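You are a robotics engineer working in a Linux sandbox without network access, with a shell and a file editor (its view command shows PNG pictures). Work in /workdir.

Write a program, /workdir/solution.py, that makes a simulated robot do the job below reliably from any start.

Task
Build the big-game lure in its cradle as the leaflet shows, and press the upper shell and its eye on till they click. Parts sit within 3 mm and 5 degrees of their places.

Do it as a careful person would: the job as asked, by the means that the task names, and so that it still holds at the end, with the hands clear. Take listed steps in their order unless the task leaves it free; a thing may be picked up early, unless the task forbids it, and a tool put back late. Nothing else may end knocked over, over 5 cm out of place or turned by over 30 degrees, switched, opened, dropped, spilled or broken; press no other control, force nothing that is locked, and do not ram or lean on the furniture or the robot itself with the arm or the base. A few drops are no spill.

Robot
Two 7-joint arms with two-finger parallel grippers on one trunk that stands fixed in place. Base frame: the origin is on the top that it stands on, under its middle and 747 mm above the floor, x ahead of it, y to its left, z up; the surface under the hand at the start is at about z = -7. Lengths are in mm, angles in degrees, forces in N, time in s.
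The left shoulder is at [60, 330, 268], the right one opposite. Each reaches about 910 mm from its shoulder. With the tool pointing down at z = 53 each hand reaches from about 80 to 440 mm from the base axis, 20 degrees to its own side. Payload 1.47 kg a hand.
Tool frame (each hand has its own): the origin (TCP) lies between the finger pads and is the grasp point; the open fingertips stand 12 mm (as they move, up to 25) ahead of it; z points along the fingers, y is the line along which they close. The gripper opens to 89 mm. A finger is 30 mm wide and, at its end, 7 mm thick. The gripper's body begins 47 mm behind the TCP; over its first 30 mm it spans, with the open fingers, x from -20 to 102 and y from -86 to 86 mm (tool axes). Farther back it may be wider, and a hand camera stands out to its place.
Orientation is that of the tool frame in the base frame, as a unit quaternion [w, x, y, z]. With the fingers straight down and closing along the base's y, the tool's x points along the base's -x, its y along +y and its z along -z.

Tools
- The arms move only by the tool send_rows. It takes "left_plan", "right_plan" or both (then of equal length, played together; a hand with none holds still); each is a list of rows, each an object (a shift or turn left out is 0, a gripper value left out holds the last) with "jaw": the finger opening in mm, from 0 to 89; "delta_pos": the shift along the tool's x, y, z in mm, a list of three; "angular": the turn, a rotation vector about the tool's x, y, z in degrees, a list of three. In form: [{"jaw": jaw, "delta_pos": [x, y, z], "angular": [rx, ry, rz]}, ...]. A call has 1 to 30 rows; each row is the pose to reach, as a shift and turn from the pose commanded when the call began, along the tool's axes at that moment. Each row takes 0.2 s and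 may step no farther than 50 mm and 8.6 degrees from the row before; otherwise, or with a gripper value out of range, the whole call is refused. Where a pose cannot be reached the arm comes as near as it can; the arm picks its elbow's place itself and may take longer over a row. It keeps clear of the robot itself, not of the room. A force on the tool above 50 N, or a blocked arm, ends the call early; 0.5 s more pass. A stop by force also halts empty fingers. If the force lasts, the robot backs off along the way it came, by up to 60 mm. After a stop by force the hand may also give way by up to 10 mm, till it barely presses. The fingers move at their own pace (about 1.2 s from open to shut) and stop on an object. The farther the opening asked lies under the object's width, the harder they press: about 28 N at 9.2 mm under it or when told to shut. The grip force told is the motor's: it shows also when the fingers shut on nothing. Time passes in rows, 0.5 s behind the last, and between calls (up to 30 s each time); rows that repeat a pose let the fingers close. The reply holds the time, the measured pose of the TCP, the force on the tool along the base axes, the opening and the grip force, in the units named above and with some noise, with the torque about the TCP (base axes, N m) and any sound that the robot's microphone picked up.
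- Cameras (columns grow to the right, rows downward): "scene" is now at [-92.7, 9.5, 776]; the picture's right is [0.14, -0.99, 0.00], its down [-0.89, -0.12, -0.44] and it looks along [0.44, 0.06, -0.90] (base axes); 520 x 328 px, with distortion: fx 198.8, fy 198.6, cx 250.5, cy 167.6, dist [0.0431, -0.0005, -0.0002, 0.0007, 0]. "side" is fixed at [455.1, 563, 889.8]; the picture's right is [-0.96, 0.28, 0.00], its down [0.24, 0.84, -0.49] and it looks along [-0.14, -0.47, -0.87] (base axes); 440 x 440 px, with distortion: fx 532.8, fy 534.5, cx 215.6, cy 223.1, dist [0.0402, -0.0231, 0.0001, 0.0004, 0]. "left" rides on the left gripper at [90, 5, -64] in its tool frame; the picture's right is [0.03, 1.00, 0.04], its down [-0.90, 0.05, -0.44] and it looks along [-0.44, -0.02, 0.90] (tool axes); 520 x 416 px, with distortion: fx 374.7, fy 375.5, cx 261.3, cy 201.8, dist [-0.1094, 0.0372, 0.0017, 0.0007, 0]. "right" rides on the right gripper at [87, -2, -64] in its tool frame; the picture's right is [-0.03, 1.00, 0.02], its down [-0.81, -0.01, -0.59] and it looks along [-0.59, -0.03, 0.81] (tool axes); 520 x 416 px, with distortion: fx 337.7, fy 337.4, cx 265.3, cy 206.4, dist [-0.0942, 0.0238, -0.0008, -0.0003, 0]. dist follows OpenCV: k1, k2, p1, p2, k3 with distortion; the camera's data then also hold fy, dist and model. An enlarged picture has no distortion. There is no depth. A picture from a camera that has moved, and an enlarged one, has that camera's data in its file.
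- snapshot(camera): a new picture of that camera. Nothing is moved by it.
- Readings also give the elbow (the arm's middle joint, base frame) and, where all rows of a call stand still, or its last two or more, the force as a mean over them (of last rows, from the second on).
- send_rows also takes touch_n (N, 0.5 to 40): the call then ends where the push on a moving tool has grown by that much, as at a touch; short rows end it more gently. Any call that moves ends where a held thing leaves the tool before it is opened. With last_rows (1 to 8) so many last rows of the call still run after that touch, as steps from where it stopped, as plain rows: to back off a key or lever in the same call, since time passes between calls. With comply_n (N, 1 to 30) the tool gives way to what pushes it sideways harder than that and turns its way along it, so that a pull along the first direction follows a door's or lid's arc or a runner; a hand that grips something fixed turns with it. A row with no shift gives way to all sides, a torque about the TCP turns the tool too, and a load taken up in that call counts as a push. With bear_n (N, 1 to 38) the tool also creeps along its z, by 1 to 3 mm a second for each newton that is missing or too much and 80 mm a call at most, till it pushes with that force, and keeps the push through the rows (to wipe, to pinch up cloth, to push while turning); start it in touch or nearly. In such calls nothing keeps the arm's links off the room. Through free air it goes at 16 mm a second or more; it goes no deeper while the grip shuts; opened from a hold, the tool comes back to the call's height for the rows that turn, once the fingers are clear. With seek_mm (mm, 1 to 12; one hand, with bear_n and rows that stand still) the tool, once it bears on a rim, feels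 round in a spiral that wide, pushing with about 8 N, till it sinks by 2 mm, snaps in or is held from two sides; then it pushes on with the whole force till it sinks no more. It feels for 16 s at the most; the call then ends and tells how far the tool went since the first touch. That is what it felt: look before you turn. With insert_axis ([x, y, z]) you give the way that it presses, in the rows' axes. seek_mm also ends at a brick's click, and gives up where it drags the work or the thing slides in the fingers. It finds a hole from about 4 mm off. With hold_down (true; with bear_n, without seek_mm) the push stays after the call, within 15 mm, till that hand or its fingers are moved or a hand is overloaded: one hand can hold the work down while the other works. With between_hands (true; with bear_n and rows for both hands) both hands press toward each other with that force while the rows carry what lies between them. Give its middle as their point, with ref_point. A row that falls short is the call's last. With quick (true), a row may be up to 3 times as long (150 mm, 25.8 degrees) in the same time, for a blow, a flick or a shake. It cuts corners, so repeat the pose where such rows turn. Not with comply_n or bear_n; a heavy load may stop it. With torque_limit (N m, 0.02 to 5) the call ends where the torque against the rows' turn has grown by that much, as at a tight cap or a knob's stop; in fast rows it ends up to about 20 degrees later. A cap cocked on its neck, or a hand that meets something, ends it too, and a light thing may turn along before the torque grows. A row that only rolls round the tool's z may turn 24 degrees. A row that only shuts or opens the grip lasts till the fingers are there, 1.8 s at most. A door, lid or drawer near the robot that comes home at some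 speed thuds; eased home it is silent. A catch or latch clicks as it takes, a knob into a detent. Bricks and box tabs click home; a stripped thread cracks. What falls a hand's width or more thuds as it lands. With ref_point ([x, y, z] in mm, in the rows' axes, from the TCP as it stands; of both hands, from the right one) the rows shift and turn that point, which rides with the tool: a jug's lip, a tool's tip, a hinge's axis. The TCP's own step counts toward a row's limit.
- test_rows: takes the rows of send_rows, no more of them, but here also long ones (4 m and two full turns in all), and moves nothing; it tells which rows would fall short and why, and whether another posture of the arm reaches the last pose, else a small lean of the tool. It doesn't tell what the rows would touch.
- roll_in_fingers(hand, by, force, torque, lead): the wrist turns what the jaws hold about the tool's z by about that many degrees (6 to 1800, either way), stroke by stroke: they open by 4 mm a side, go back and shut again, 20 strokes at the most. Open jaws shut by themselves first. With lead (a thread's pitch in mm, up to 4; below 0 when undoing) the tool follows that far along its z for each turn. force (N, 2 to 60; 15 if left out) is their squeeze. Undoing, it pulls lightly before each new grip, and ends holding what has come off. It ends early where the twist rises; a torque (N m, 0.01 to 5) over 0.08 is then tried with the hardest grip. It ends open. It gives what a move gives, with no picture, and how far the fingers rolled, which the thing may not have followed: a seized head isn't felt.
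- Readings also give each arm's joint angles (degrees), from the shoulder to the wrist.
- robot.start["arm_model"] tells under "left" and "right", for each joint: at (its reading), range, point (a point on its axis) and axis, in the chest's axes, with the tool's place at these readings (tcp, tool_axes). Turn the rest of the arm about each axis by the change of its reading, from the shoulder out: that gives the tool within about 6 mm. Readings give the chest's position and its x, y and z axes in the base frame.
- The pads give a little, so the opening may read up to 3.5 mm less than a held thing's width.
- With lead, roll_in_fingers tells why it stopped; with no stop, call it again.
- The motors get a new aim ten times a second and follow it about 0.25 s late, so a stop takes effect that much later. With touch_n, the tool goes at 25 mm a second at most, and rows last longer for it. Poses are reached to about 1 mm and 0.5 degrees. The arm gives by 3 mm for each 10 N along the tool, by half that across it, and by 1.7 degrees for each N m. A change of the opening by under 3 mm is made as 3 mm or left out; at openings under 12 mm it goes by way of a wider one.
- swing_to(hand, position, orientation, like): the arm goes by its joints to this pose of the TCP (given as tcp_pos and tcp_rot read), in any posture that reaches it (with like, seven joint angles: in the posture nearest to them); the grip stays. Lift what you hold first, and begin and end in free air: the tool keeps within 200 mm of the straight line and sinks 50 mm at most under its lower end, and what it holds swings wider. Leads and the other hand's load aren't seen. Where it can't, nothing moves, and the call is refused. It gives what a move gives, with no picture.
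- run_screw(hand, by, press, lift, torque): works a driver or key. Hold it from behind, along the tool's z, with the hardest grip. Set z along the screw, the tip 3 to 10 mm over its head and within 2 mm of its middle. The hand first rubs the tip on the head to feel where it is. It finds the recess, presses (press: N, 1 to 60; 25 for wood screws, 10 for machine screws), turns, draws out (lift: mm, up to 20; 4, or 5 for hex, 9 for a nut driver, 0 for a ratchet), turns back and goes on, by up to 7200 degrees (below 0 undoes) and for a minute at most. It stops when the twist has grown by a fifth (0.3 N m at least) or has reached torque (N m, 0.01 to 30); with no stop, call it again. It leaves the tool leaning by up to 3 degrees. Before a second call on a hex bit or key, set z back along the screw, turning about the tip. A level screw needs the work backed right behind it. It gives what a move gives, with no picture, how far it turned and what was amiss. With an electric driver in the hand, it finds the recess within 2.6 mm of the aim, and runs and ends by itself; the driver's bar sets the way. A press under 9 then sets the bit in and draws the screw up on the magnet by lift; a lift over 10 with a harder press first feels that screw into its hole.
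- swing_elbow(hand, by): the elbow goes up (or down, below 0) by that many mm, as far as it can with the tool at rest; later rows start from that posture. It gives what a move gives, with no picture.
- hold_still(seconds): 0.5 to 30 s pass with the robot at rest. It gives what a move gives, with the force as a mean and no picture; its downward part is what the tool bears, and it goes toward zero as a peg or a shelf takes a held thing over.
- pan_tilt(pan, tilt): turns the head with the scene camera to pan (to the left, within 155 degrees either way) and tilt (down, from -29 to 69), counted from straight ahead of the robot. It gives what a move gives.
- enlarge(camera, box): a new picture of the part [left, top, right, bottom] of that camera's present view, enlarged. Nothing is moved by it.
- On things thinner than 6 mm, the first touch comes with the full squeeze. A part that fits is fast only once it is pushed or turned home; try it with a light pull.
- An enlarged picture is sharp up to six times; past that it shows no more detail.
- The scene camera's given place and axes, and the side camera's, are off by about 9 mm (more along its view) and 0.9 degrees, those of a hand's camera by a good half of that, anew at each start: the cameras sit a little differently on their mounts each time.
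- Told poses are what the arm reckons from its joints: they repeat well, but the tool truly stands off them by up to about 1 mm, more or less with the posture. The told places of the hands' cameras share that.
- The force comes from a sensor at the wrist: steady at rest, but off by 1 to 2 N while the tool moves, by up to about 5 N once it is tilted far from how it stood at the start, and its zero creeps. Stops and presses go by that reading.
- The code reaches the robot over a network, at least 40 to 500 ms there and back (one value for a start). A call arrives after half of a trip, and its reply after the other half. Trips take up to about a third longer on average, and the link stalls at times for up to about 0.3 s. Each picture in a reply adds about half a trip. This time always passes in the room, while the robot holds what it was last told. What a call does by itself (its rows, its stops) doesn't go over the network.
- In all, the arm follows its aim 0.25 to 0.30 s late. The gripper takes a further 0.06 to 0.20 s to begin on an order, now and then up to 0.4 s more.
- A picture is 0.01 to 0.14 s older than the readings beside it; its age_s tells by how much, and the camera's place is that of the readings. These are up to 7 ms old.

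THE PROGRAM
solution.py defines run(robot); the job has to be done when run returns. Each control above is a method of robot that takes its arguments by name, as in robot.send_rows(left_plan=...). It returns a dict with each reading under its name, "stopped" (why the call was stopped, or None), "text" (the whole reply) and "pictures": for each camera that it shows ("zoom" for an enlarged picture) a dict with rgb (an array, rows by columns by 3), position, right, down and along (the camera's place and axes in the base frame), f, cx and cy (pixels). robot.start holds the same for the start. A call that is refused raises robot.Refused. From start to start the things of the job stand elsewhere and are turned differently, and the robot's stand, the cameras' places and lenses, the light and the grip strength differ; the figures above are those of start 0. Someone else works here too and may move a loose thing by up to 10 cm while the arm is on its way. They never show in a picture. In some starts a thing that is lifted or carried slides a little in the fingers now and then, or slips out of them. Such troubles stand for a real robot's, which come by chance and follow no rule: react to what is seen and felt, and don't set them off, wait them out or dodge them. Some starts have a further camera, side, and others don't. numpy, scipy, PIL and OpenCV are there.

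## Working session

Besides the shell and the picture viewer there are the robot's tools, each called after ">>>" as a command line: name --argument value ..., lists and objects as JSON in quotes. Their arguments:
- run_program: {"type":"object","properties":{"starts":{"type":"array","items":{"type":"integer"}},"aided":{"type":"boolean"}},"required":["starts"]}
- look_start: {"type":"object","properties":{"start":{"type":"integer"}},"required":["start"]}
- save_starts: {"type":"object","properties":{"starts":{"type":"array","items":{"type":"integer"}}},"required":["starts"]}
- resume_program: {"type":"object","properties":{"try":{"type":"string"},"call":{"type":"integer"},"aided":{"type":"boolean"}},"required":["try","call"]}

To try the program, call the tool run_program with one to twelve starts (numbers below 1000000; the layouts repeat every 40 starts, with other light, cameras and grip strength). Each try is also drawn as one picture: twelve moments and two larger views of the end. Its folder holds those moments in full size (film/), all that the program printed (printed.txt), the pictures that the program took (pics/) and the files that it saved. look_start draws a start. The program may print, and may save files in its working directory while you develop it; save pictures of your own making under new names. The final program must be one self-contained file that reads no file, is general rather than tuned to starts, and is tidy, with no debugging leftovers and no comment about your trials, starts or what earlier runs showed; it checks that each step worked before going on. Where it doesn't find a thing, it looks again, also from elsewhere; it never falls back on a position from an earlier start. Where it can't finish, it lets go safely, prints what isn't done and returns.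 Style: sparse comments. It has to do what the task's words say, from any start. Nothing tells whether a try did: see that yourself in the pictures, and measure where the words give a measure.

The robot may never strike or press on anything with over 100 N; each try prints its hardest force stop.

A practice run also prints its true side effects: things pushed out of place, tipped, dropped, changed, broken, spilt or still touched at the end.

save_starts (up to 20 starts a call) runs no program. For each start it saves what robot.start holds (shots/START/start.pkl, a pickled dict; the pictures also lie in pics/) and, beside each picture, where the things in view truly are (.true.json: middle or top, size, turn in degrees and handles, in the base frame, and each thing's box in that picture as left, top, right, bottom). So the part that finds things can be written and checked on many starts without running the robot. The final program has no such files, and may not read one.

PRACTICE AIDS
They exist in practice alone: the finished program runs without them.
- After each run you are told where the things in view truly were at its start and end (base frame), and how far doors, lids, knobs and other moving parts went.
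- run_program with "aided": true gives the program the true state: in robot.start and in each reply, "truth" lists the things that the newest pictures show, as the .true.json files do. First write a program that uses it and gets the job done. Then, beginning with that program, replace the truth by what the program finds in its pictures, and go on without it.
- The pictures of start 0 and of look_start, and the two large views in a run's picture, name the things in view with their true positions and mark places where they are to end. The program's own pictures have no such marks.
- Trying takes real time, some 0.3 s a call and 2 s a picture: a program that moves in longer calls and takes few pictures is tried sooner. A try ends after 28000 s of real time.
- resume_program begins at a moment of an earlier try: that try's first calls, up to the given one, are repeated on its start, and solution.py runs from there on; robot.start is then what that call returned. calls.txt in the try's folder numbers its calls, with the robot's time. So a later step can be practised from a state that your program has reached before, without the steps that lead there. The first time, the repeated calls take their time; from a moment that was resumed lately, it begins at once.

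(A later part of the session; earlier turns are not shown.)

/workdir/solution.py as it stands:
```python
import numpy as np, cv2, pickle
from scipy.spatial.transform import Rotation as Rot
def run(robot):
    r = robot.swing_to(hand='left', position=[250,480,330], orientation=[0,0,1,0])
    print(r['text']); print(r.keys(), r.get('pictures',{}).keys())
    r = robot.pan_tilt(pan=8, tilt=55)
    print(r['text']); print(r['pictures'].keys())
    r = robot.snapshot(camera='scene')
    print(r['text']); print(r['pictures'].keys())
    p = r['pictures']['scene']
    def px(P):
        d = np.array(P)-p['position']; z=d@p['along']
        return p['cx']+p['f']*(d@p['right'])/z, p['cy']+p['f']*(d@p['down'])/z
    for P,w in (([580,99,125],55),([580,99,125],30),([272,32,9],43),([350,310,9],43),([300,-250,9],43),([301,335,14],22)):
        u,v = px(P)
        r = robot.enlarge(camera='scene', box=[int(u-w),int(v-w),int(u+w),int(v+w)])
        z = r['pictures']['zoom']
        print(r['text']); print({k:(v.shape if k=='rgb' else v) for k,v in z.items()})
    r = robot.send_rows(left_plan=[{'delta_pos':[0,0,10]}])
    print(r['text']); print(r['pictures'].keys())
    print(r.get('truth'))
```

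>>> run_program --starts '[0]' --aided true

```text
start 0: the program ran to its end; ended at 9 s after 10 calls; force stops 0; side effects: none; picture: runs/004_start0/film.png
truly, at the start (base frame, mm): lure cradle middle [272.0, 32.0, 9.0], turned 127.0 degrees; lower lure shell middle [301.0, 335.0, 14.0], turned -110.0 degrees; brass weight middle [215.0, -185.0, 6.0], turned -118.0 degrees; brass weight middle [266.0, -243.0, 14.0], turned 98.0 degrees; brass weight middle [205.0, -342.0, 6.0], turned 151.0 degrees; lure rattle middle [340.0, -188.0, 14.0], turned 70.0 degrees; lure rattle middle [317.0, -127.0, 1.0], turned -20.0 degrees; hook hanger middle [394.0, -166.0, 13.0], turned 52.0 degrees; hook hanger middle [306.0, -249.0, 13.0], turned -52.0 degrees; hook hanger middle [212.0, -146.0, 4.0], turned -166.0 degrees; diving lip middle [373.0, -306.0, 18.0], turned -91.0 degrees; upper lure shell middle [402.0, 282.0, 12.0], turned -109.0 degrees; lure eye middle [248.0, -320.0, 13.0], turned -97.0 degrees; lure leaflet middle [580.0, 99.0, 125.0], turned -102.0 degrees; lure fittings board middle [310.0, -254.0, 2.0], turned -97.0 degrees; orange t-shirt middle [345.0, -545.0, 25.0], its own corners (two of the hem, then the upper outer ends) [[344.0, -624.0, -6.0], [340.0, -552.0, -6.0], [447.0, -504.0, -6.0], [264.0, -594.0, -6.0]], the middle of its top edge [374.0, -464.0, -2.0], 21% lying open
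truly, at the end (base frame, mm): lure cradle middle [272.0, 32.0, 9.0], turned 127.0 degrees; lower lure shell middle [301.0, 335.0, 14.0], turned -110.0 degrees; brass weight middle [215.0, -185.0, 6.0], turned -118.0 degrees; brass weight middle [266.0, -243.0, 14.0], turned 98.0 degrees; brass weight middle [205.0, -342.0, 6.0], turned 151.0 degrees; lure rattle middle [340.0, -188.0, 14.0], turned 70.0 degrees; lure rattle middle [317.0, -127.0, 1.0], turned -20.0 degrees; hook hanger middle [394.0, -166.0, 13.0], turned 52.0 degrees; hook hanger middle [306.0, -249.0, 13.0], turned -52.0 degrees; hook hanger middle [212.0, -146.0, 4.0], turned -166.0 degrees; diving lip middle [373.0, -306.0, 18.0], turned -91.0 degrees; upper lure shell middle [402.0, 282.0, 12.0], turned -109.0 degrees; lure eye middle [248.0, -320.0, 13.0], turned -97.0 degrees; orange t-shirt middle [345.0, -545.0, 25.0], its own corners (two of the hem, then the upper outer ends) [[344.0, -624.0, -6.0], [340.0, -552.0, -6.0], [447.0, -504.0, -6.0], [264.0, -594.0, -6.0]], the middle of its top edge [374.0, -464.0, -2.0], 21% lying open; lure body board middle [369.0, 294.0, -3.0], turned -93.0 degrees; lure fittings board middle [310.0, -254.0, 2.0], turned -97.0 degrees
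0], [0.0, 0.0, 1.0]]
head pan, tilt: [8.0, 55.0]
dict_keys([])
[{'name': 'lure cradle', 'centre': [272.0, 32.0, 9.0], 'size': [265.0, 123.0, 31.0], 'yaw': 127.0, 'tilt': 0, 'foot_top_z': [-7.0, 24.0]}, {'name': 'lower lure shell', 'centre': [301.0, 335.0, 14.0], 'size': [206.0, 55.0, 25.0], 'yaw': -110.0, 'tilt': 0, 'foot_top_z': [2.0, 26.0]}, {'name': 'brass weight', 'centre': [215.0, -185.0, 6.0], 'size': [13.0, 13.0, 26.0], 'yaw': -118.0, 'tilt': 0, 'foot_top_z': [-7.0, 18.0]}, {'name': 'brass weight', 'centre': [266.0, -243.0, 14.0], 'size': [13.0, 13.0, 26.0], 'yaw': 98.0, 'tilt': 0, 'foot_top_z': [2.0, 27.0]}, {'name': 'brass weight', 'centre': [205.0, -342.0, 6.0], 'size': [13.0, 13.0, 26.0], 'yaw': 151.0, 'tilt': 0, 'foot_top_z': [-7.0, 18.0]}, {'name': 'lure rattle', 'centre': [340.0, -188.0, 14.0], 'size': [16.0, 16.0, 26.0], 'yaw': 70.0, 'tilt': 0, 'foot_top_z': [2.0, 27.0]}, {'name': 'lure rattle', 'centre': [317.0, -127.0, 1.0], 'size': [16.0, 16.0, 26.0], 'yaw': -20.0, 'tilt': 90, 'foot_top_z': [-10.0, 11.0]}, {'name': 'hook hanger', 'centre': [394.0, -166.0, 13.0], 'size': [31.0, 11.0, 23.0], 'yaw': 52.0, 'tilt': 0, 'foot_top_z': [2.0, 25.0]}, {'name': 'hook hanger', 'centre': [306.0, -249.0, 13.0], 'size': [31.0, 11.0, 23.0], 'yaw': -52.0, 'tilt': 0, 'foot_top_z': [2.0, 25.0]}, {'name': 'hook hanger', 'centre': [212.0, -146.0, 4.0], 'size': [31.0, 11.0, 23.0], 'yaw': -166.0, 'tilt': 0, 'foot_top_z': [-7.0, 16.0]}, {'name': 'diving lip', 'centre': [373.0, -306.0, 18.0], 'size': [54.0, 6.0, 33.0], 'yaw': -91.0, 'tilt': 7, 'foot_top_z': [-1.0, 38.0]}, {'name': 'upper lure shell', 'centre': [402.0, 282.0, 12.0], 'size': [206.0, 55.0, 21.0], 'yaw': -109.0, 'tilt': 0, 'foot_top_z': [2.0, 23.0]}, {'name': 'lure eye', 'centre': [248.0, -320.0, 13.0], 'size': [14.0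, 14.0, 7.0], 'yaw': -97.0, 'tilt': 0, 'foot_top_z': [10.0, 17.0]}, {'name': 'orange t-shirt', 'centre': [345.0, -545.0, 25.0], 'corners': [[241.0, -608.0, -4.0], [286.0, -641.0, -4.0], [466.0, -508.0, 1.0], [397.0, -451.0, -6.0]], 'top_z': 104.0, 'own_corners': [[344.0, -624.0, -6.0], [340.0, -552.0, -6.0], [447.0, -504.0, -6.0], [264.0, -594.0, -6.0]], 'lies_open': 0.21, 'neck': [374.0, -464.0, -2.0]}, {'name': 'lure body board', 'centre': [369.0, 294.0, -3.0], 'size': [258.0, 170.0, 9.0], 'yaw': -93.0, 'tilt': 0, 'foot_top_z': [-7.0, 2.0]}, {'name': 'lure fittings board', 'centre': [310.0, -254.0, 2.0], 'size': [189.0, 155.0, 19.0], 'yaw': -97.0, 'tilt': 0, 'foot_top_z': [-7.0, 12.0]}]
```

```bash
cd /workdir; ls runs/004_start0 runs/004_start0/pics; cat runs/004_start0/calls.txt; grep -v -E "^(left_|right_|chest|head)" runs/004_start0/printed.txt | cut -c1-400 | head -40
```

```text
runs/004_start0:
calls.txt
film
film.png
pics
printed.txt
solution.py

runs/004_start0/pics:
000_left.json
000_left.png
000_right.json
000_right.png
000_scene.json
000_scene.png
000_side.json
000_side.png
003_scene.json
003_scene.png
004_zoom.json
004_zoom.png
005_zoom.json
005_zoom.png
006_zoom.json
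006_zoom.png
007_zoom.json
007_zoom.png
008_zoom.json
008_zoom.png
009_zoom.json
009_zoom.png
1 3.0 s swing_to
2 4.4 s pan_tilt
3 4.8 s snapshot
4 5.4 s enlarge
5 5.9 s enlarge
6 6.5 s enlarge
7 7.0 s enlarge
8 7.5 s enlarge
9 8.0 s enlarge
10 9.3 s send_rows
t: 3.0
dict_keys(['stopped', 'text', 't', 'left_tcp_pos', 'left_tcp_rot', 'left_ft_force', 'left_wrist_torque', 'left_opening', 'left_grasp_force', 'left_joint angles', 'left_elbow', 'right_tcp_pos', 'right_tcp_rot', 'right_ft_force', 'right_wrist_torque', 'right_opening', 'right_grasp_force', 'right_joint angles', 'right_elbow', 'chest position', 'chest axes', 'head pan, tilt', 'truth', 'pictures']) dic
t: 4.4
dict_keys([])
taken
dict_keys(['scene'])
3.00 times; it has an f, cx and cy of its own
{'position': array([-81.3,  11.1, 787.2]), 'right': array([ 0.1393, -0.9902,  0.    ]), 'down': array([-0.8109, -0.1141, -0.574 ]), 'along': array([ 0.5684,  0.08  , -0.8189]), 'f': 595.8, 'cx': 258.5, 'cy': 272.1, 'age_s': 0.094, 'rgb': (327, 520, 3)}
5.48 times; it has an f, cx and cy of its own
{'position': array([-81.3,  11.1, 787.2]), 'right': array([ 0.1393, -0.9902,  0.    ]), 'down': array([-0.8109, -0.1141, -0.574 ]), 'along': array([ 0.5684,  0.08  , -0.8189]), 'f': 1089.8, 'cx': 257.3, 'cy': 363.4, 'age_s': 0.072, 'rgb': (327, 520, 3)}
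3.83 times; it has an f, cx and cy of its own
{'position': array([-81.3,  11.1, 787.2]), 'right': array([ 0.1393, -0.9902,  0.    ]), 'down': array([-0.8109, -0.1141, -0.574 ]), 'along': array([ 0.5684,  0.08  , -0.8189]), 'f': 761.1, 'cx': 235.3, 'cy': 25.1, 'age_s': 0.073, 'rgb': (327, 520, 3)}
3.81 times; it has an f, cx and cy of its own
{'position': array([-81.3,  11.1, 787.2]), 'right': array([ 0.1393, -0.9902,  0.    ]), 'down': array([-0.8109, -0.1141, -0.574 ]), 'along': array([ 0.5684,  0.08  , -0.8189]), 'f': 758.2, 'cx': 458.6, 'cy': 112.7, 'age_s': 0.094, 'rgb': (327, 520, 3)}
3.83 times; it has an f, cx and cy of its own
{'position': array([-81.3,  11.1, 787.2]), 'right': array([ 0.1393, -0.9902,  0.    ]), 'down': array([-0.8109, -0.1141, -0.574 ]), 'along': array([ 0.5684,  0.08  , -0.8189]), 'f': 761.8, 'cx': -17.8, 'cy': 13.8, 'age_s': 0.082, 'rgb': (327, 520, 3)}
7.46 times; it has an f, cx and cy of its own
{'position': array([-81.3,  11.1, 787.2]), 'right': array([ 0.1393, -0.9902,  0.    ]), 'down': array([-0.8109, -0.1141, -0.574 ]), 'along': array([ 0.5684,  0.08  , -0.8189]), 'f': 1483.0, 'cx': 716.3, 'cy': 4.1, 'age_s': 0.074, 'rgb': (327, 520, 3)}
t: 9.3
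left joints allow a turn about the tool's z of: [60.0, -360.0]
dict_keys([])
[{'name': 'lure cradle', 'centre': [272.0, 32.0, 9.0], 'size': [265.0, 123.0, 31.0], 'yaw': 127.0, 'tilt': 0, 'foot_top_z': [-7.0, 24.0]}, {'name': 'lower lure shell', 'centre': [301.0, 335.0, 14.0], 'size': [206.0, 55.0, 25.0], 'yaw': -110.0, 'tilt': 0, 'foot_top_z': [2.0, 26.0]}, {'name': 'brass weight', 'centre': [215.0, -185.0, 6.0], 'size': [13.0, 13.0, 26.0], 'yaw': -118.0, 'tilt': 0, 'foot_
```

```bash
cd /workdir; cat > mont.py <<'E'
import sys,cv2,numpy as np
def mont(ims,cols,scale=1.0,labels=None):
    ims=[cv2.resize(i,None,fx=scale,fy=scale,interpolation=cv2.INTER_CUBIC if scale>1 else cv2.INTER_AREA) for i in ims]
    h=max(i.shape[0] for i in ims); w=max(i.shape[1] for i in ims)
    rows=(len(ims)+cols-1)//cols
    o=np.zeros((rows*h,cols*w,3),np.uint8)
    for k,i in enumerate(ims):
        if i.ndim==2: i=cv2.cvtColor(i,cv2.COLOR_GRAY2BGR)
        o[(k//cols)*h:(k//cols)*h+i.shape[0],(k%cols)*w:(k%cols)*w+i.shape[1]]=i
        if labels: 
            cv2.putText(o,str(labels[k]),((k%cols)*w+3,(k//cols)*h+14),0,0.5,(0,0,0),3)
            cv2.putText(o,str(labels[k]),((k%cols)*w+3,(k//cols)*h+14),0,0.5,(0,255,255),1)
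    return o
if __name__=='__main__':
    out,cols,scale=sys.argv[1],int(sys.argv[2]),float(sys.argv[3])
    cv2.imwrite(out,mont([cv2.imread(f) for f in sys.argv[4:]],cols,scale,[f.split('/')[-1][:-4] for f in sys.argv[4:]]))
E
mkdir -p v; P=runs/004_start0/pics; python3 mont.py v/a.png 1 2.2 $P/004_zoom.png $P/005_zoom.png; python3 mont.py v/b.png 2 1.4 $P/00[6-9]_zoom.png
```

```text
(no output)
```

View /workdir/v/a.png

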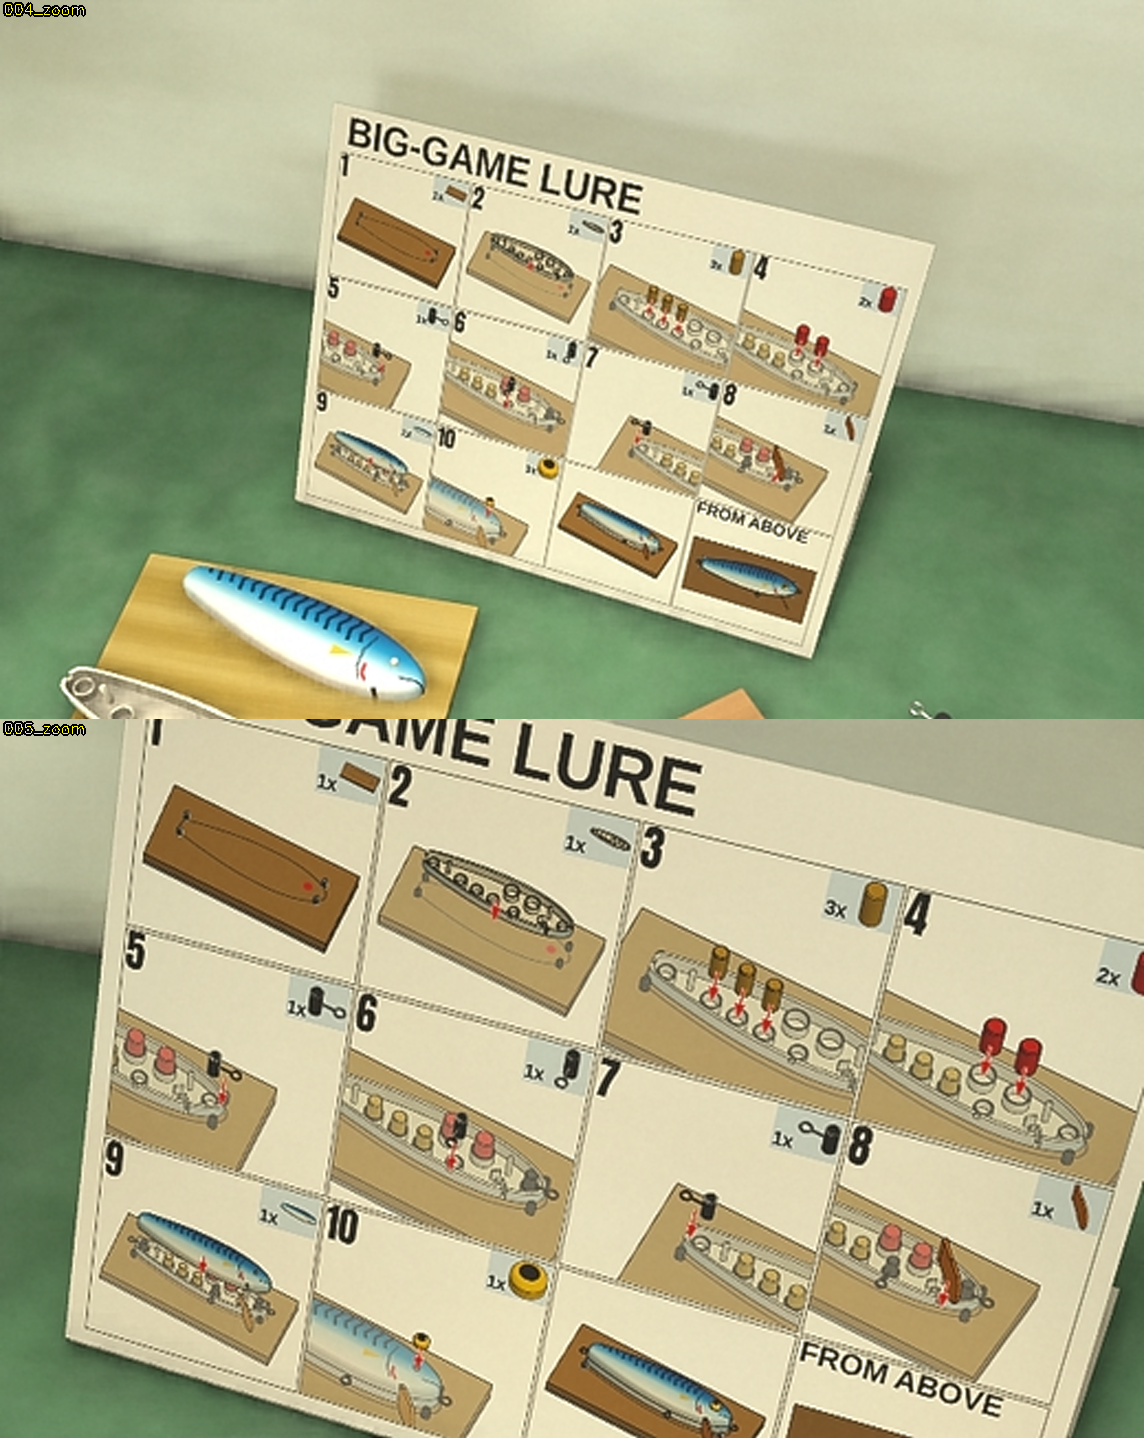

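View /workdir/v/b.png

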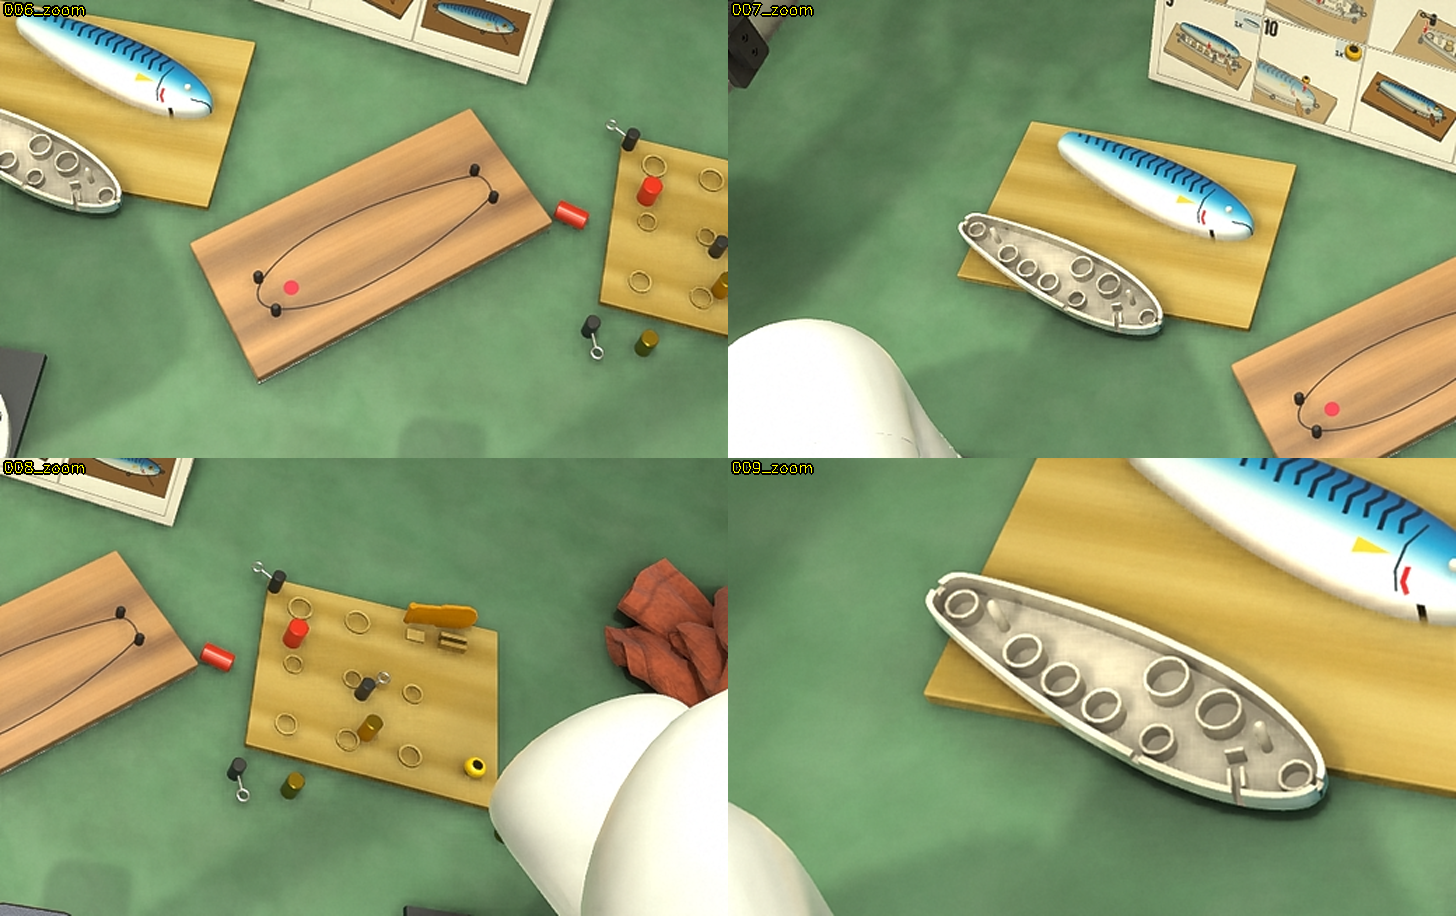

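```bash
cd /workdir; python3 - <<'E'
import json,pickle,numpy as np
from scipy.spatial.transform import Rotation as Rot
np.set_printoptions(suppress=True,precision=2,linewidth=200)
rows=[]
for s in range(40):
    t={x['name']:x for x in json.load(open(f'shots/{s}/pics/000_scene.true.json'))['things']}
    d=pickle.load(open(f'shots/{s}/start.pkl','rb'))
    o=[s,t['lure cradle']['size'][0],t['lower lure shell']['size'][0],t['diving lip']['size'][0], 'side' in d['pictures']]
    for h in('left','right'):
        p=d['pictures'][h]; q=d[h+'_tcp_rot']; R=Rot.from_quat(q[1:]+q[:1]).as_matrix()
        c=R.T@(p['position']-d[h+'_tcp_pos']); a=R.T@p['along']
        o+=[*c,np.degrees(np.arctan2(-a[0],a[2])),p['f']]
    o+=[d['pictures']['scene']['f'],*d['pictures']['scene']['position']]
    rows.append(o)
rows=np.array(rows,float)
print(rows[:8]); print(rows.min(0)); print(rows.max(0)); print(np.sort(rows[:,1]/rows[:,2])[[0,-1]], sorted(rows[:,2]))
for s in range(0,40,3):
    d=pickle.load(open(f'shots/{s}/start.pkl','rb')); print(d['left_joint angles'],d['right_joint angles'],d['right_tcp_pos'])
E
```

```text
[[  0.   265.   206.    54.     1.    89.4    4.3  -65.1   26.35 374.7   87.16  -2.52 -63.78  35.86 337.7  198.8  -92.7    9.5  776.  ]
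 [  1.   271.   210.    55.     1.    88.8    4.77 -62.51  35.22 399.2   91.81  -2.5  -58.11  33.42 405.9  225.   -92.5   10.3  776.2 ]
 [  2.   256.   199.    52.     1.    88.22  -1.98 -59.92  26.98 367.1   93.7   -0.59 -61.6   26.81 369.4  208.6  -89.7    7.6  777.2 ]
 [  3.   255.   198.    52.     1.    89.4   -0.2  -60.7   27.86 412.5   95.4    4.4  -64.    26.38 322.4  247.3  -88.2  -13.   780.4 ]
 [  4.   286.   223.    58.     1.    88.9   -0.1  -60.4   33.7  375.7   89.08   4.68 -62.29  35.23 373.4  266.9  -95.    -6.4  773.8 ]
 [  5.   288.   224.    59.     1.    86.5    5.3  -60.1   32.58 388.3   84.6   -0.8  -58.6   30.51 400.   250.7  -88.9   -3.3  778.7 ]
 [  6.   256.   199.    52.     1.    88.63   5.2  -64.72  35.46 324.4   85.9    0.6  -59.6   28.98 327.   251.5  -92.7    3.7  775.5 ]
 [  7.   278.   216.    57.     1.    89.1   -7.2  -59.9   32.78 375.8   86.9   -1.2  -60.6   31.46 358.8  275.7  -90.2  -12.1  778.4 ]]
[   0.    250.    195.     51.      1.     83.8    -7.3   -65.1    26.35  324.4    83.59   -5.4   -64.4    26.38  322.4   198.8  -103.6   -23.4   770.3 ]
[ 39.   291.   226.    59.     1.    93.5    5.6  -58.4   35.72 420.6   95.97   6.22 -57.91  35.89 416.2  287.5  -87.5   22.2  780.4 ]
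[1.28 1.29] [np.float64(195.0), np.float64(195.0), np.float64(195.0), np.float64(195.0), np.float64(196.0), np.float64(196.0), np.float64(198.0), np.float64(198.0), np.float64(198.0), np.float64(199.0), np.float64(199.0), np.float64(200.0), np.float64(201.0), np.float64(202.0), np.float64(202.0), np.float64(204.0), np.float64(204.0), np.float64(206.0), np.float64(206.0), np.float64(207.0), np.float64(210.0), np.float64(211.0), np.float64(212.0), np.float64(213.0), np.float64(214.0), np.float64(214.0), np.float64(214.0), np.float64(216.0), np.float64(220.0), np.float64(220.0), np.float64(221.0), np.float64(221.0), np.float64(222.0), np.float64(223.0), np.float64(223.0), np.float64(224.0), np.float64(224.0), np.float64(224.0), np.float64(225.0), np.float64(226.0)]
[34.4, 18.6, 12.4, 95.5, -4.3, 66.3, -132.2] [-55.5, -36.1, 21.8, 127.8, 12.8, 86.4, 141.9] [342.9, -457.5, 340.7]
[33.7, 11.3, 8.5, 89.6, -1.7, 79.3, -137.5] [-87.3, -15.2, -1.3, 114.5, -0.4, 80.7, 91.5] [67.7, -730.3, 339.1]
[45.8, 4.8, 3.6, 96.7, -0.2, 78.6, -130.5] [-64.9, -28.5, 40.9, 133.2, 19.4, 70.2, 145.6] [410.2, -438.3, 250.3]
[28.6, 12.0, 14.6, 93.2, -3.1, 75.2, -136.2] [-59.4, -28.7, 26.6, 125.8, 12.6, 80.5, 142.2] [377.1, -480.1, 319.3]
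[26.0, 17.4, 15.2, 89.0, -4.7, 74.2, -138.2] [-53.2, -55.8, 21.6, 151.3, 17.8, 82.8, 137.1] [274.3, -418.6, 257.0]
[48.3, 8.1, 3.6, 93.5, -0.5, 78.4, -128.1] [-60.9, -22.4, 29.8, 117.3, 11.0, 82.4, 145.4] [408.4, -485.9, 340.2]
[29.3, 12.8, 14.7, 83.0, -3.2, 84.6, -136.1] [-52.4, -32.8, 22.2, 127.9, 11.8, 83.0, 145.1] [361.5, -455.5, 327.8]
[38.2, 16.6, 6.2, 98.4, -2.0, 65.1, -135.0] [-65.0, -23.1, 29.6, 120.6, 11.3, 80.0, 140.6] [391.7, -512.4, 323.7]
[44.8, 19.6, 2.3, 83.2, -0.8, 77.2, -132.8] [-60.3, -18.5, 28.3, 131.0, 9.5, 65.7, 142.9] [399.2, -518.9, 242.0]
[38.1, 5.0, 11.7, 102.7, -1.1, 72.3, -129.9] [-69.7, -18.2, 45.1, 124.6, 13.7, 69.0, 148.9] [447.2, -467.0, 258.7]
[35.5, 14.2, 8.3, 96.0, -2.2, 69.9, -135.7] [-57.4, -37.2, 22.9, 138.6, 14.0, 76.8, 138.1] [331.6, -473.8, 278.3]
[31.1, 14.6, 12.5, 100.6, -3.5, 65.1, -135.3] [-69.4, -15.3, -1.9, 115.8, -0.5, 79.4, 108.8] [187.0, -710.1, 331.4]
[22.9, 20.8, 18.1, 86.2, -6.6, 74.1, -138.3] [-63.5, -23.7, 25.8, 118.1, 10.1, 83.6, 139.2] [377.5, -519.8, 345.6]
[47.5, 6.3, 3.1, 96.2, -0.4, 77.5, -129.4] [-59.7, -31.1, 24.7, 133.7, 12.9, 75.4, 138.4] [353.9, -493.6, 283.5]
```

```bash
cd /workdir; python3 mont.py v/a.png 3 1 shots/{3,4,5,7,9,11,14,18,23}/pics/000_scene.png
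```

```text
(no output)
```

View /workdir/v/a.png

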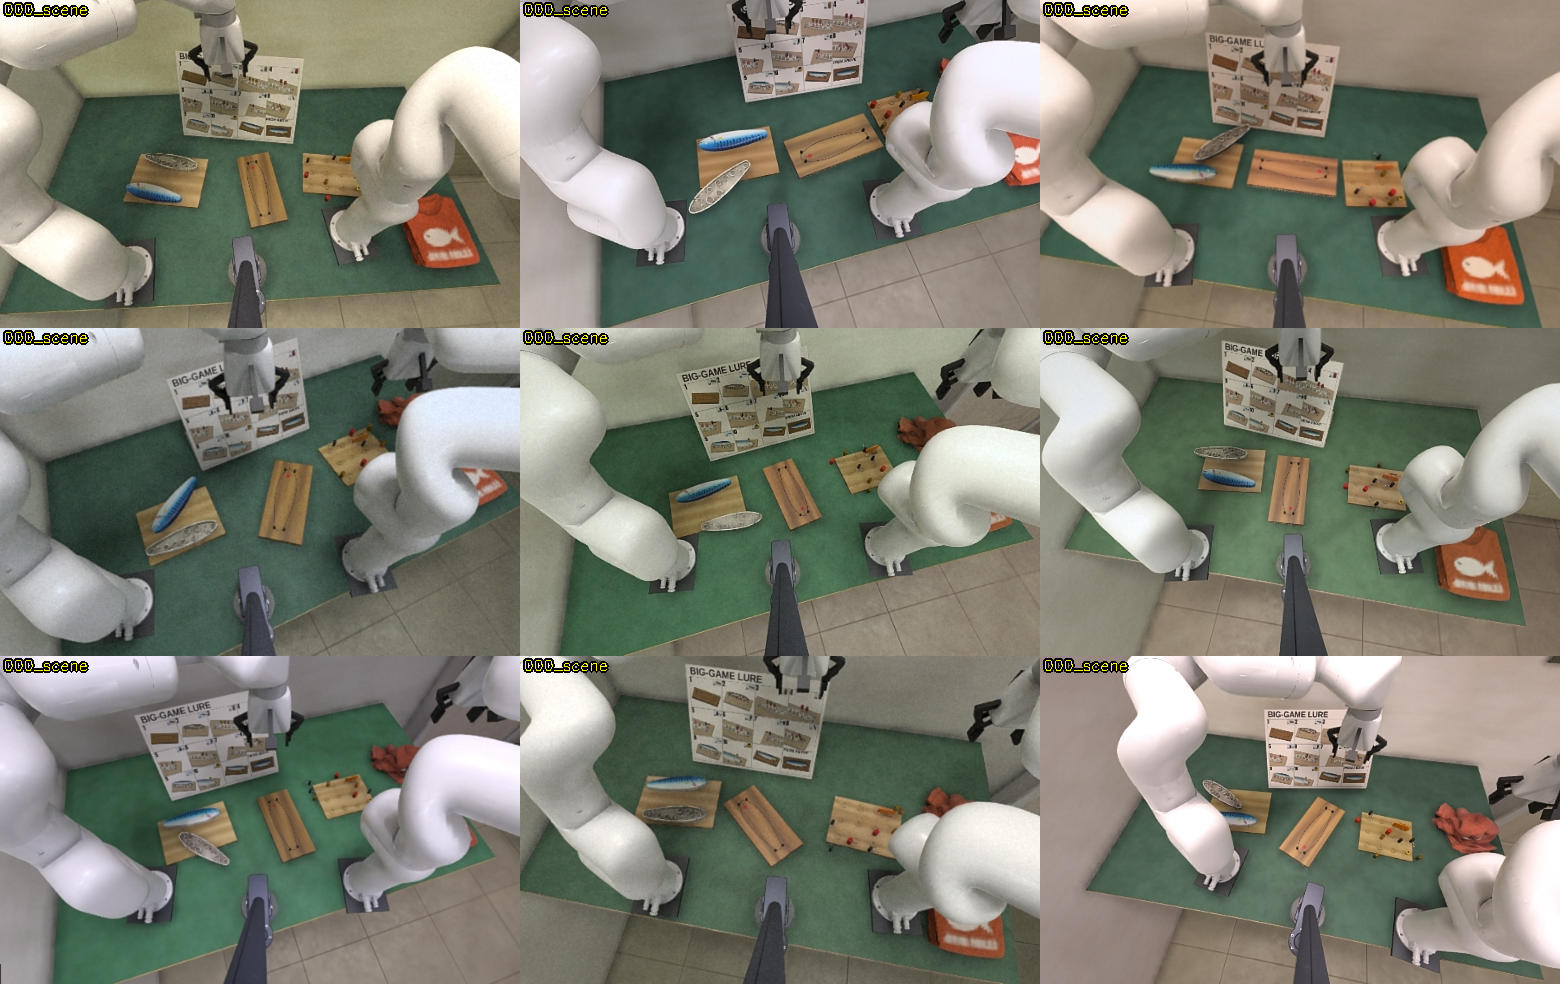

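```bash
cd /workdir; python3 - <<'E'
import json,pickle,numpy as np,glob
from scipy.spatial.transform import Rotation as Rot
np.set_printoptions(suppress=True,precision=2,linewidth=200)
L=[]
for s in range(40):
    for x in json.load(open(f'shots/{s}/pics/000_scene.true.json'))['things']:
        if any(k in x['name'] for k in('weight','rattle','hanger','lip','eye','shell','cradle')):
            c=np.array(x['centre'][:2]); dr=np.linalg.norm(c-[60,-330]); dl=np.linalg.norm(c-[60,330])
            L.append((round(min(dr,dl)),round(max(dr,dl)),s,x['name'][-6:],x['tilt']))
L.sort(); print(L[:60])
d=pickle.load(open('shots/0/start.pkl','rb'))
for h in('left','right'):
    m=d['arm_model'][h]; T=np.eye(4); 
    print(h)
    for i in range(7):
        p=T[:3,:3]@m['point'][i]+T[:3,3]; a=T[:3,:3]@m['axis'][i]; print(i+1,p,a)
        R=Rot.from_rotvec(np.radians(-m['at'][i])*np.array(m['axis'][i])).as_matrix(); E=np.eye(4);E[:3,:3]=R;E[:3,3]=m['point'][i]-R@m['point'][i]; T=T@E
    print(T[:3,:3]@m['tcp']+T[:3,3]); print(T[:3,:3]@np.array(m['tool_axes']).T)
E
```

```text
[(106, 631, 31, 'rattle', 0), (116, 668, 5, 'weight', 0), (117, 632, 3, 'rattle', 0), (123, 748, 32, 'hanger', 0), (130, 697, 26, ' shell', 0), (130, 702, 2, 're eye', 0), (131, 611, 5, 'rattle', 0), (133, 711, 26, 'hanger', 0), (135, 634, 22, ' shell', 0), (135, 701, 32, 'rattle', 9), (135, 704, 5, 're eye', 0), (137, 760, 31, 're eye', 0), (139, 654, 17, 'hanger', 0), (139, 713, 11, 're eye', 0), (141, 653, 39, 'weight', 0), (141, 689, 27, ' shell', 0), (141, 698, 10, 'weight', 0), (141, 732, 1, ' shell', 0), (143, 742, 3, 're eye', 0), (144, 623, 18, 'hanger', 0), (145, 687, 0, 'weight', 0), (146, 671, 28, ' shell', 0), (146, 681, 18, 're eye', 0), (146, 687, 33, 'weight', 0), (146, 744, 11, 'weight', 0), (148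, 685, 5, 'rattle', 0), (150, 578, 31, 'weight', 0), (150, 760, 20, ' shell', 0), (153, 650, 32, 'weight', 0), (154, 696, 36, 're eye', 0), (156, 717, 8, ' shell', 0), (157, 623, 12, 'hanger', 0), (158, 569, 17, 'weight', 90), (158, 755, 33, 're eye', 0), (160, 628, 12, ' shell', 0), (161, 718, 2, 'hanger', 0), (162, 625, 30, 'hanger', 0), (162, 688, 29, ' shell', 0), (163, 706, 26, 're eye', 0), (163, 746, 17, ' shell', 0), (166, 635, 6, 'weight', 0), (168, 627, 39, 'weight', 0), (168, 653, 3, 'weight', 0), (172, 734, 19, 'weight', 0), (173, 574, 2, 'rattle', 0), (174, 679, 27, 'hanger', 0), (174, 816, 32, 'weight', 0), (175, 681, 35, 're eye', 0), (178, 638, 16, 'hanger', 0), (179, 603, 26, 'hanger', 0), (179, 674, 12, 'rattle', 9), (181, 678, 2, ' shell', 0), (181, 770, 31, 'hanger', 0), (182, 694, 33, 'hanger', 0), (183, 652, 26, 'weight', 0), (183, 692, 31, 'hanger', 0), (183, 731, 23, ' shell', 0), (184, 664, 31, 'hanger', 0), (185, 587, 30, 'hanger', 0), (186, 588, 33, 'hanger', 0)]
left
1 [ 60. 330.   0.] [ 0.  0. -1.]
2 [ 60. 330.   0.] [-0.  1.  0.]
3 [ 59.97 330.   293.03] [ 0. -0. -1.]
4 [112.49 330.04 293.01] [ 0.  1. -0.]
5 [ 34.95 330.   635.44] [ 0.  0. -1.]
6 [ 34.95 330.   635.44] [ 0.  1. -0.]
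7 [-41.1  329.96 732.43] [ 0. -0. -1.]
[-41.09 329.96 882.23]
[[-1.  0. -0.]
 [-0. -1.  0.]
 [-0.  0.  1.]]
right
1 [  60. -330.    0.] [0. 0. 1.]
2 [  60. -330.    0.] [0. 1. 0.]
3 [  60.05 -329.99  293.02] [ 0. -0.  1.]
4 [ 112.51 -329.95  293.02] [ 0.  1. -0.]
5 [  35.06 -329.96  635.54] [0. 0. 1.]
6 [  35.06 -329.96  635.54] [ 0.  1. -0.]
7 [ -40.89 -329.94  732.47] [-0.  0.  1.]
[ -40.89 -329.88  882.27]
[[-1. -0. -0.]
 [ 0. -1.  0.]
 [-0.  0.  1.]]
```

```bash
cd /workdir; mkdir -p src; cat > src/x0.py <<'E'
import numpy as np, cv2, pickle, time
from scipy.spatial.transform import Rotation as Rot
from scipy.optimize import least_squares
np.set_printoptions(suppress=True,precision=2,linewidth=200)
def rv(v): return Rot.from_rotvec(np.radians(v)).as_matrix()
def down(yaw, lean=0):
    # tool x (camera side) along yaw; lean>0: fingers point toward the camera side
    return rv([0,0,yaw])@np.diag([1.,-1,-1])@rv([0,lean,0])
class Arm:
    def __init__(s,robot,h):
        s.robot,s.h=robot,h; s.m=robot.start['arm_model'][h]; s.chest=np.array(robot.start['chest position'])
        s.read(robot.start); s.cp,s.cR=s.p.copy(),s.R.copy()
        s.sg=1 if h=='right' else -1
    def read(s,r):
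        s.p=np.array(r[s.h+'_tcp_pos']); q=r[s.h+'_tcp_rot']; s.R=Rot.from_quat(list(q[1:])+[q[0]]).as_matrix(); s.q=np.array(r[s.h+'_joint angles']); s.r=r
    def fk(s,q):
        m=s.m; R=np.eye(3); t=np.zeros(3)
        for i in range(7):
            Ri=rv((q[i]-m['at'][i])*np.array(m['axis'][i])); t=t+R@(m['point'][i]-Ri@m['point'][i]); R=R@Ri
        return R@m['tcp']+t+s.chest, R@np.array(m['tool_axes']).T
    def ik(s,p,R):
        b=np.array(s.m['point'][0]); az=np.degrees(np.arctan2(p[1]-b[1],p[0]-b[0])); yaw=np.degrees(np.arctan2(R[1,0],R[0,0]))
        q0=np.array([s.sg*az,-10,0,130,0,60,s.sg*((az-yaw+180)%360-180)])
        def f(q):
            a,A=s.fk(q); return np.r_[a-p,300*Rot.from_matrix(A@R.T).as_rotvec(),0.05*q[2]]
        return least_squares(f,q0).x
    def swing(s,p,R):
        q=s.ik(np.array(p,float),R); o=Rot.from_matrix(R).as_quat()
        r=s.robot.swing_to(hand=s.h,position=[float(x) for x in p],orientation=[float(o[3]),*map(float,o[:3])],like=[float(x) for x in q])
        s.read(r); s.cp,s.cR=np.array(p,float),R
        s.say('swing'); return r
    def say(s,w):
        print(w,s.h,s.cp,'err',s.p-s.cp,np.degrees(Rot.from_matrix(s.R@s.cR.T).as_rotvec()),s.q,s.r[s.h+'_ft_force'],s.r[s.h+'_opening'],s.r[s.h+'_grasp_force'],s.r['stopped'],[l for l in s.r['text'].split('\n') if not l.startswith(('left_','right_','chest','head','t:'))])
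    def go(s,p,R=None,jaw=None,step=30,**kw):
        R=s.cR if R is None else R
        d=s.cR.T@(np.array(p,float)-s.cp); a=np.degrees(Rot.from_matrix(s.cR.T@R).as_rotvec())
        n=min(30,int(max(np.linalg.norm(d)/step,np.linalg.norm(a)/8))+1)
        rows=[{'delta_pos':(d*k/n).tolist(),'angular':(a*k/n).tolist()} for k in range(1,n+1)]
        if jaw is not None:
            for r in rows: r['jaw']=jaw
        r=s.robot.send_rows(**{s.h+'_plan':rows},**kw); s.read(r); s.cp,s.cR=np.array(p,float),R
        s.say('go')
        if r['stopped']: s.cp=s.p.copy()
        return r
    def jaw(s,j):
        r=s.robot.send_rows(**{s.h+'_plan':[{'jaw':j}]}); s.read(r); s.say('jaw'); return r
    def mount(s):
        st=s.robot.start; c=st['pictures'][s.h]; q=st[s.h+'_tcp_rot']; R=Rot.from_quat(list(q[1:])+[q[0]]).as_matrix()
        return R.T@(c['position']-st[s.h+'_tcp_pos']), R.T@np.c_[c['right'],c['down'],c['along']], c
    def zoom(s,P,half):
        t,M,c=s.mount(); C=s.R@M; d=C.T@(np.array(P)-s.p-s.R@t)
        K=np.array([[c['f'],0,c['cx']],[0,c['fy'],c['cy']],[0,0,1]])
        u,v=cv2.projectPoints(d[None],np.zeros(3),np.zeros(3),K,c['dist'])[0].ravel()
        w=max(half*c['f']/d[2],43.4); h=w*0.8
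        u=np.clip(u,w,520-w); v=np.clip(v,h,416-h)
        r=s.robot.enlarge(camera=s.h,box=[float(u-w),float(v-h),float(u+w),float(v+h)])
        LOG.append((s.h,s.p,s.R,r['pictures']['zoom'],r.get('truth')))
        return r
    def view(s,P,dist,yaw,elev=90):
        # camera axis through P, elev deg below level
        t,M,c=s.mount(); pitch=np.degrees(np.arctan2(-M[0,2],M[2,2]))
        R=down(yaw,pitch-(90-elev)); return np.array(P)-dist*(R@M[:,2])-R@t,R
LOG=[]
def T(robot,name): return [t for t in robot.start['truth'] if name in t['name']]
E
cat > src/e1.py <<'E'
def run(robot):
    L,R=Arm(robot,'left'),Arm(robot,'right')
    t0=time.time()
    lo=T(robot,'lower')[0]; up=T(robot,'upper')[0]; cr=T(robot,'cradle')[0]
    def ax(t): return rv([0,0,t['yaw']])[:,0]
    for t in (lo,up,cr):
        c=np.array(t['centre'])
        L.swing(*L.view(c,280,-150,90))
        L.zoom(c,125)
        for k in(-70,0,70): L.zoom(c+k*ax(t),48)
    c=np.array(lo['centre'])
    L.swing(*L.view(c,260,-20,45))
    L.zoom(c,125)
    for k in(-70,0,70): L.zoom(c+k*ax(lo),48)
    print(time.time()-t0)
    for t,half in ((T(robot,'lip')[0],42),(T(robot,'eye')[0],22),(T(robot,'hanger')[1],28),(T(robot,'weight')[1],25),(T(robot,'rattle')[1],25)):
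        c=np.array(t['centre'])
        for yaw,el in ((170,85),(170,40)):
            try:
                R.swing(*R.view(c,210,yaw,el)); R.zoom(c,half)
            except robot.Refused as e: print('refused',e)
    R.swing([350,-250,150],down(0))
    for p,y in (([350,-250,100],0),([350,-200,100],0),([300,-200,100],0),([300,-200,100],60),([300,0,100],60),([300,0,99.5],60),([300.5,0,99.5],60),([300,0,100],-90)):
        R.go(p,down(y))
    pickle.dump(LOG,open('log.pkl','wb'))
    print(time.time()-t0)
E
cat src/x0.py src/e1.py > solution.py
```

```text
(no output)
```

>>> run_program --starts '[0]' --aided true

```text
start 0: the program ran to its end; ended at 71 s after 48 calls; force stops 0; side effects: none; picture: runs/005_start0/film.png
truly, at the start (base frame, mm): lure cradle middle [272.0, 32.0, 9.0], turned 127.0 degrees; lower lure shell middle [301.0, 335.0, 14.0], turned -110.0 degrees; brass weight middle [215.0, -185.0, 6.0], turned -118.0 degrees; brass weight middle [266.0, -243.0, 14.0], turned 98.0 degrees; brass weight middle [205.0, -342.0, 6.0], turned 151.0 degrees; lure rattle middle [340.0, -188.0, 14.0], turned 70.0 degrees; lure rattle middle [317.0, -127.0, 1.0], turned -20.0 degrees; hook hanger middle [394.0, -166.0, 13.0], turned 52.0 degrees; hook hanger middle [306.0, -249.0, 13.0], turned -52.0 degrees; hook hanger middle [212.0, -146.0, 4.0], turned -166.0 degrees; diving lip middle [373.0, -306.0, 18.0], turned -91.0 degrees; upper lure shell middle [402.0, 282.0, 12.0], turned -109.0 degrees; lure eye middle [248.0, -320.0, 13.0], turned -97.0 degrees; lure leaflet middle [580.0, 99.0, 125.0], turned -102.0 degrees; lure fittings board middle [310.0, -254.0, 2.0], turned -97.0 degrees; orange t-shirt middle [345.0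, -545.0, 25.0], its own corners (two of the hem, then the upper outer ends) [[344.0, -624.0, -6.0], [340.0, -552.0, -6.0], [447.0, -504.0, -6.0], [264.0, -594.0, -6.0]], the middle of its top edge [374.0, -464.0, -2.0], 21% lying open
truly, at the end (base frame, mm): lure cradle middle [272.0, 32.0, 9.0], turned 127.0 degrees; lower lure shell middle [301.0, 335.0, 14.0], turned -110.0 degrees; brass weight middle [215.0, -185.0, 6.0], turned -118.0 degrees; brass weight middle [266.0, -243.0, 14.0], turned 98.0 degrees; brass weight middle [205.0, -342.0, 6.0], turned 151.0 degrees; lure rattle middle [340.0, -188.0, 14.0], turned 70.0 degrees; lure rattle middle [317.0, -127.0, 1.0], turned -20.0 degrees; hook hanger middle [394.0, -166.0, 13.0], turned 52.0 degrees; hook hanger middle [306.0, -249.0, 13.0], turned -52.0 degrees; hook hanger middle [212.0, -146.0, 4.0], turned -166.0 degrees; diving lip middle [373.0, -306.0, 18.0], turned -91.0 degrees; upper lure shell middle [402.0, 282.0, 12.0], turned -109.0 degrees; lure eye middle [248.0, -320.0, 13.0], turned -97.0 degrees; lure body board middle [369.0, 294.0, -3.0], turned -93.0 degrees; lure fittings board middle [310.0, -254.0, 2.0], turned -97.0 degrees; lure leaflet middle [580.0, 99.0, 125.0], turned -102.0 degrees
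-0.12 -0.39 -0.12] [ 0.2  -0.01 -0.06] [  12.2   -9.7   -0.4  145.7   11.5   73.3 -164.4] [0.9, -0.2, -0.4] 88.8 0.0 None []
swing right [ 207.91 -223.04  108.36] err [ 0.19 -0.46  0.14] [-0.01  0.31  0.05] [ 100.4 -109.3  -54.7  180.7  -68.7  113.4  -74.2] [0.0, -0.3, 0.4] 88.8 0.1 None []
swing right [ 342.12 -121.71  110.62] err [-0.02  0.31  0.18] [-0.17 -0.12 -0.07] [  30.7    7.1   -5.1  129.3   18.9   70.6 -154.9] [0.6, -0.5, -0.3] 88.8 0.1 None []
swing right [ 258.91 -107.04   95.36] err [-0.01 -0.36 -0.36] [-0.15  0.21  0.15] [ 53.4 -23.8   0.3 166.4 -23.1  33.4 -97.6] [0.2, -0.2, 0.3] 88.8 0.1 None []
swing right [ 350. -250.  150.] err [-0.2 -0.5  0.1] [-0.11 -0.23  0.  ] [ 14.  -28.1   1.4 156.9   0.7  51.   14.8] [0.0, -0.2, -0.4] 88.8 0.2 None []
go right [ 350. -250.  100.] err [-0.2 -0.3  0.5] [-0.11 -0.11  0.23] [ 13.9 -20.7   1.7 160.9   0.7  39.8  14.8] [-0.4, -0.3, 0.1] 88.8 0.0 None ["right joints allow a turn about the tool's z of: [200.0, -240.0]"]
go right [ 350. -200.  100.] err [-0.3  0.2 -0.1] [-0.23 -0.23  0.23] [ 17.6 -17.    7.1 157.8   2.9  39.1  22. ] [-0.3, 0.1, -0.1] 88.8 0.1 None ["right joints allow a turn about the tool's z of: [200.0, -240.0]"]
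go right [ 300. -200.  100.] err [-0.7 -0.2  0. ] [-0.11 -0.34  0.23] [ 20.8 -28.    9.  166.2   5.9  41.4  24.1] [-0.1, 0.0, -0.1] 88.8 0.1 None ["right joints allow a turn about the tool's z of: [190.0, -250.0]"]
go right [ 300. -200.  100.] err [ 0.  -0.3  0. ] [-0.26 -0.02  0.  ] [ 31.1 -27.3  -3.  165.8  -2.3  41.5 -29.9] [0.0, 0.1, -0.1] 88.8 0.1 None ["right joints allow a turn about the tool's z of: [250.0, -190.0]"]
go right [300.   0. 100.] err [-0.4  0.5 -0.1] [-0.31  0.08 -0.25] [ 41.2   0.5  12.8 139.7  -0.4  40.1  -5.5] [-0.1, -0.1, 0.2] 88.8 0.0 None ["right joints allow a turn about the tool's z of: [180.0, -160.0]"]
go right [300.    0.   99.5] err [ 0.  -0.2  0.4] [-0.26 -0.02 -0.25] [ 41.2   0.3  12.8 140.   -0.2  39.9  -5.7] [0.0, -0.4, 0.2] 88.8 0.1 None ["right joints allow a turn about the tool's z of: [180.0, -160.0]"]
go right [300.5   0.   99.5] err [-0.5 -0.2  0.4] [-0.26 -0.02 -0.25] [ 41.2   0.3  12.8 139.9  -0.2  39.9  -5.7] [-0.2, -0.1, 0.1] 88.8 0.1 None ["right joints allow a turn about the tool's z of: [180.0, -160.0]"]
go right [300.   0. 100.] err [-0.1  0.   0.1] [-0.16 -0.   -0.16] [ 40.    0.3  14.  140.   -0.2  39.9 144.3] [0.1, 0.0, 0.0] 88.8 0.1 None ["right joints allow a turn about the tool's z of: [30.0, -310.0]"]
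52.369128704071045
```

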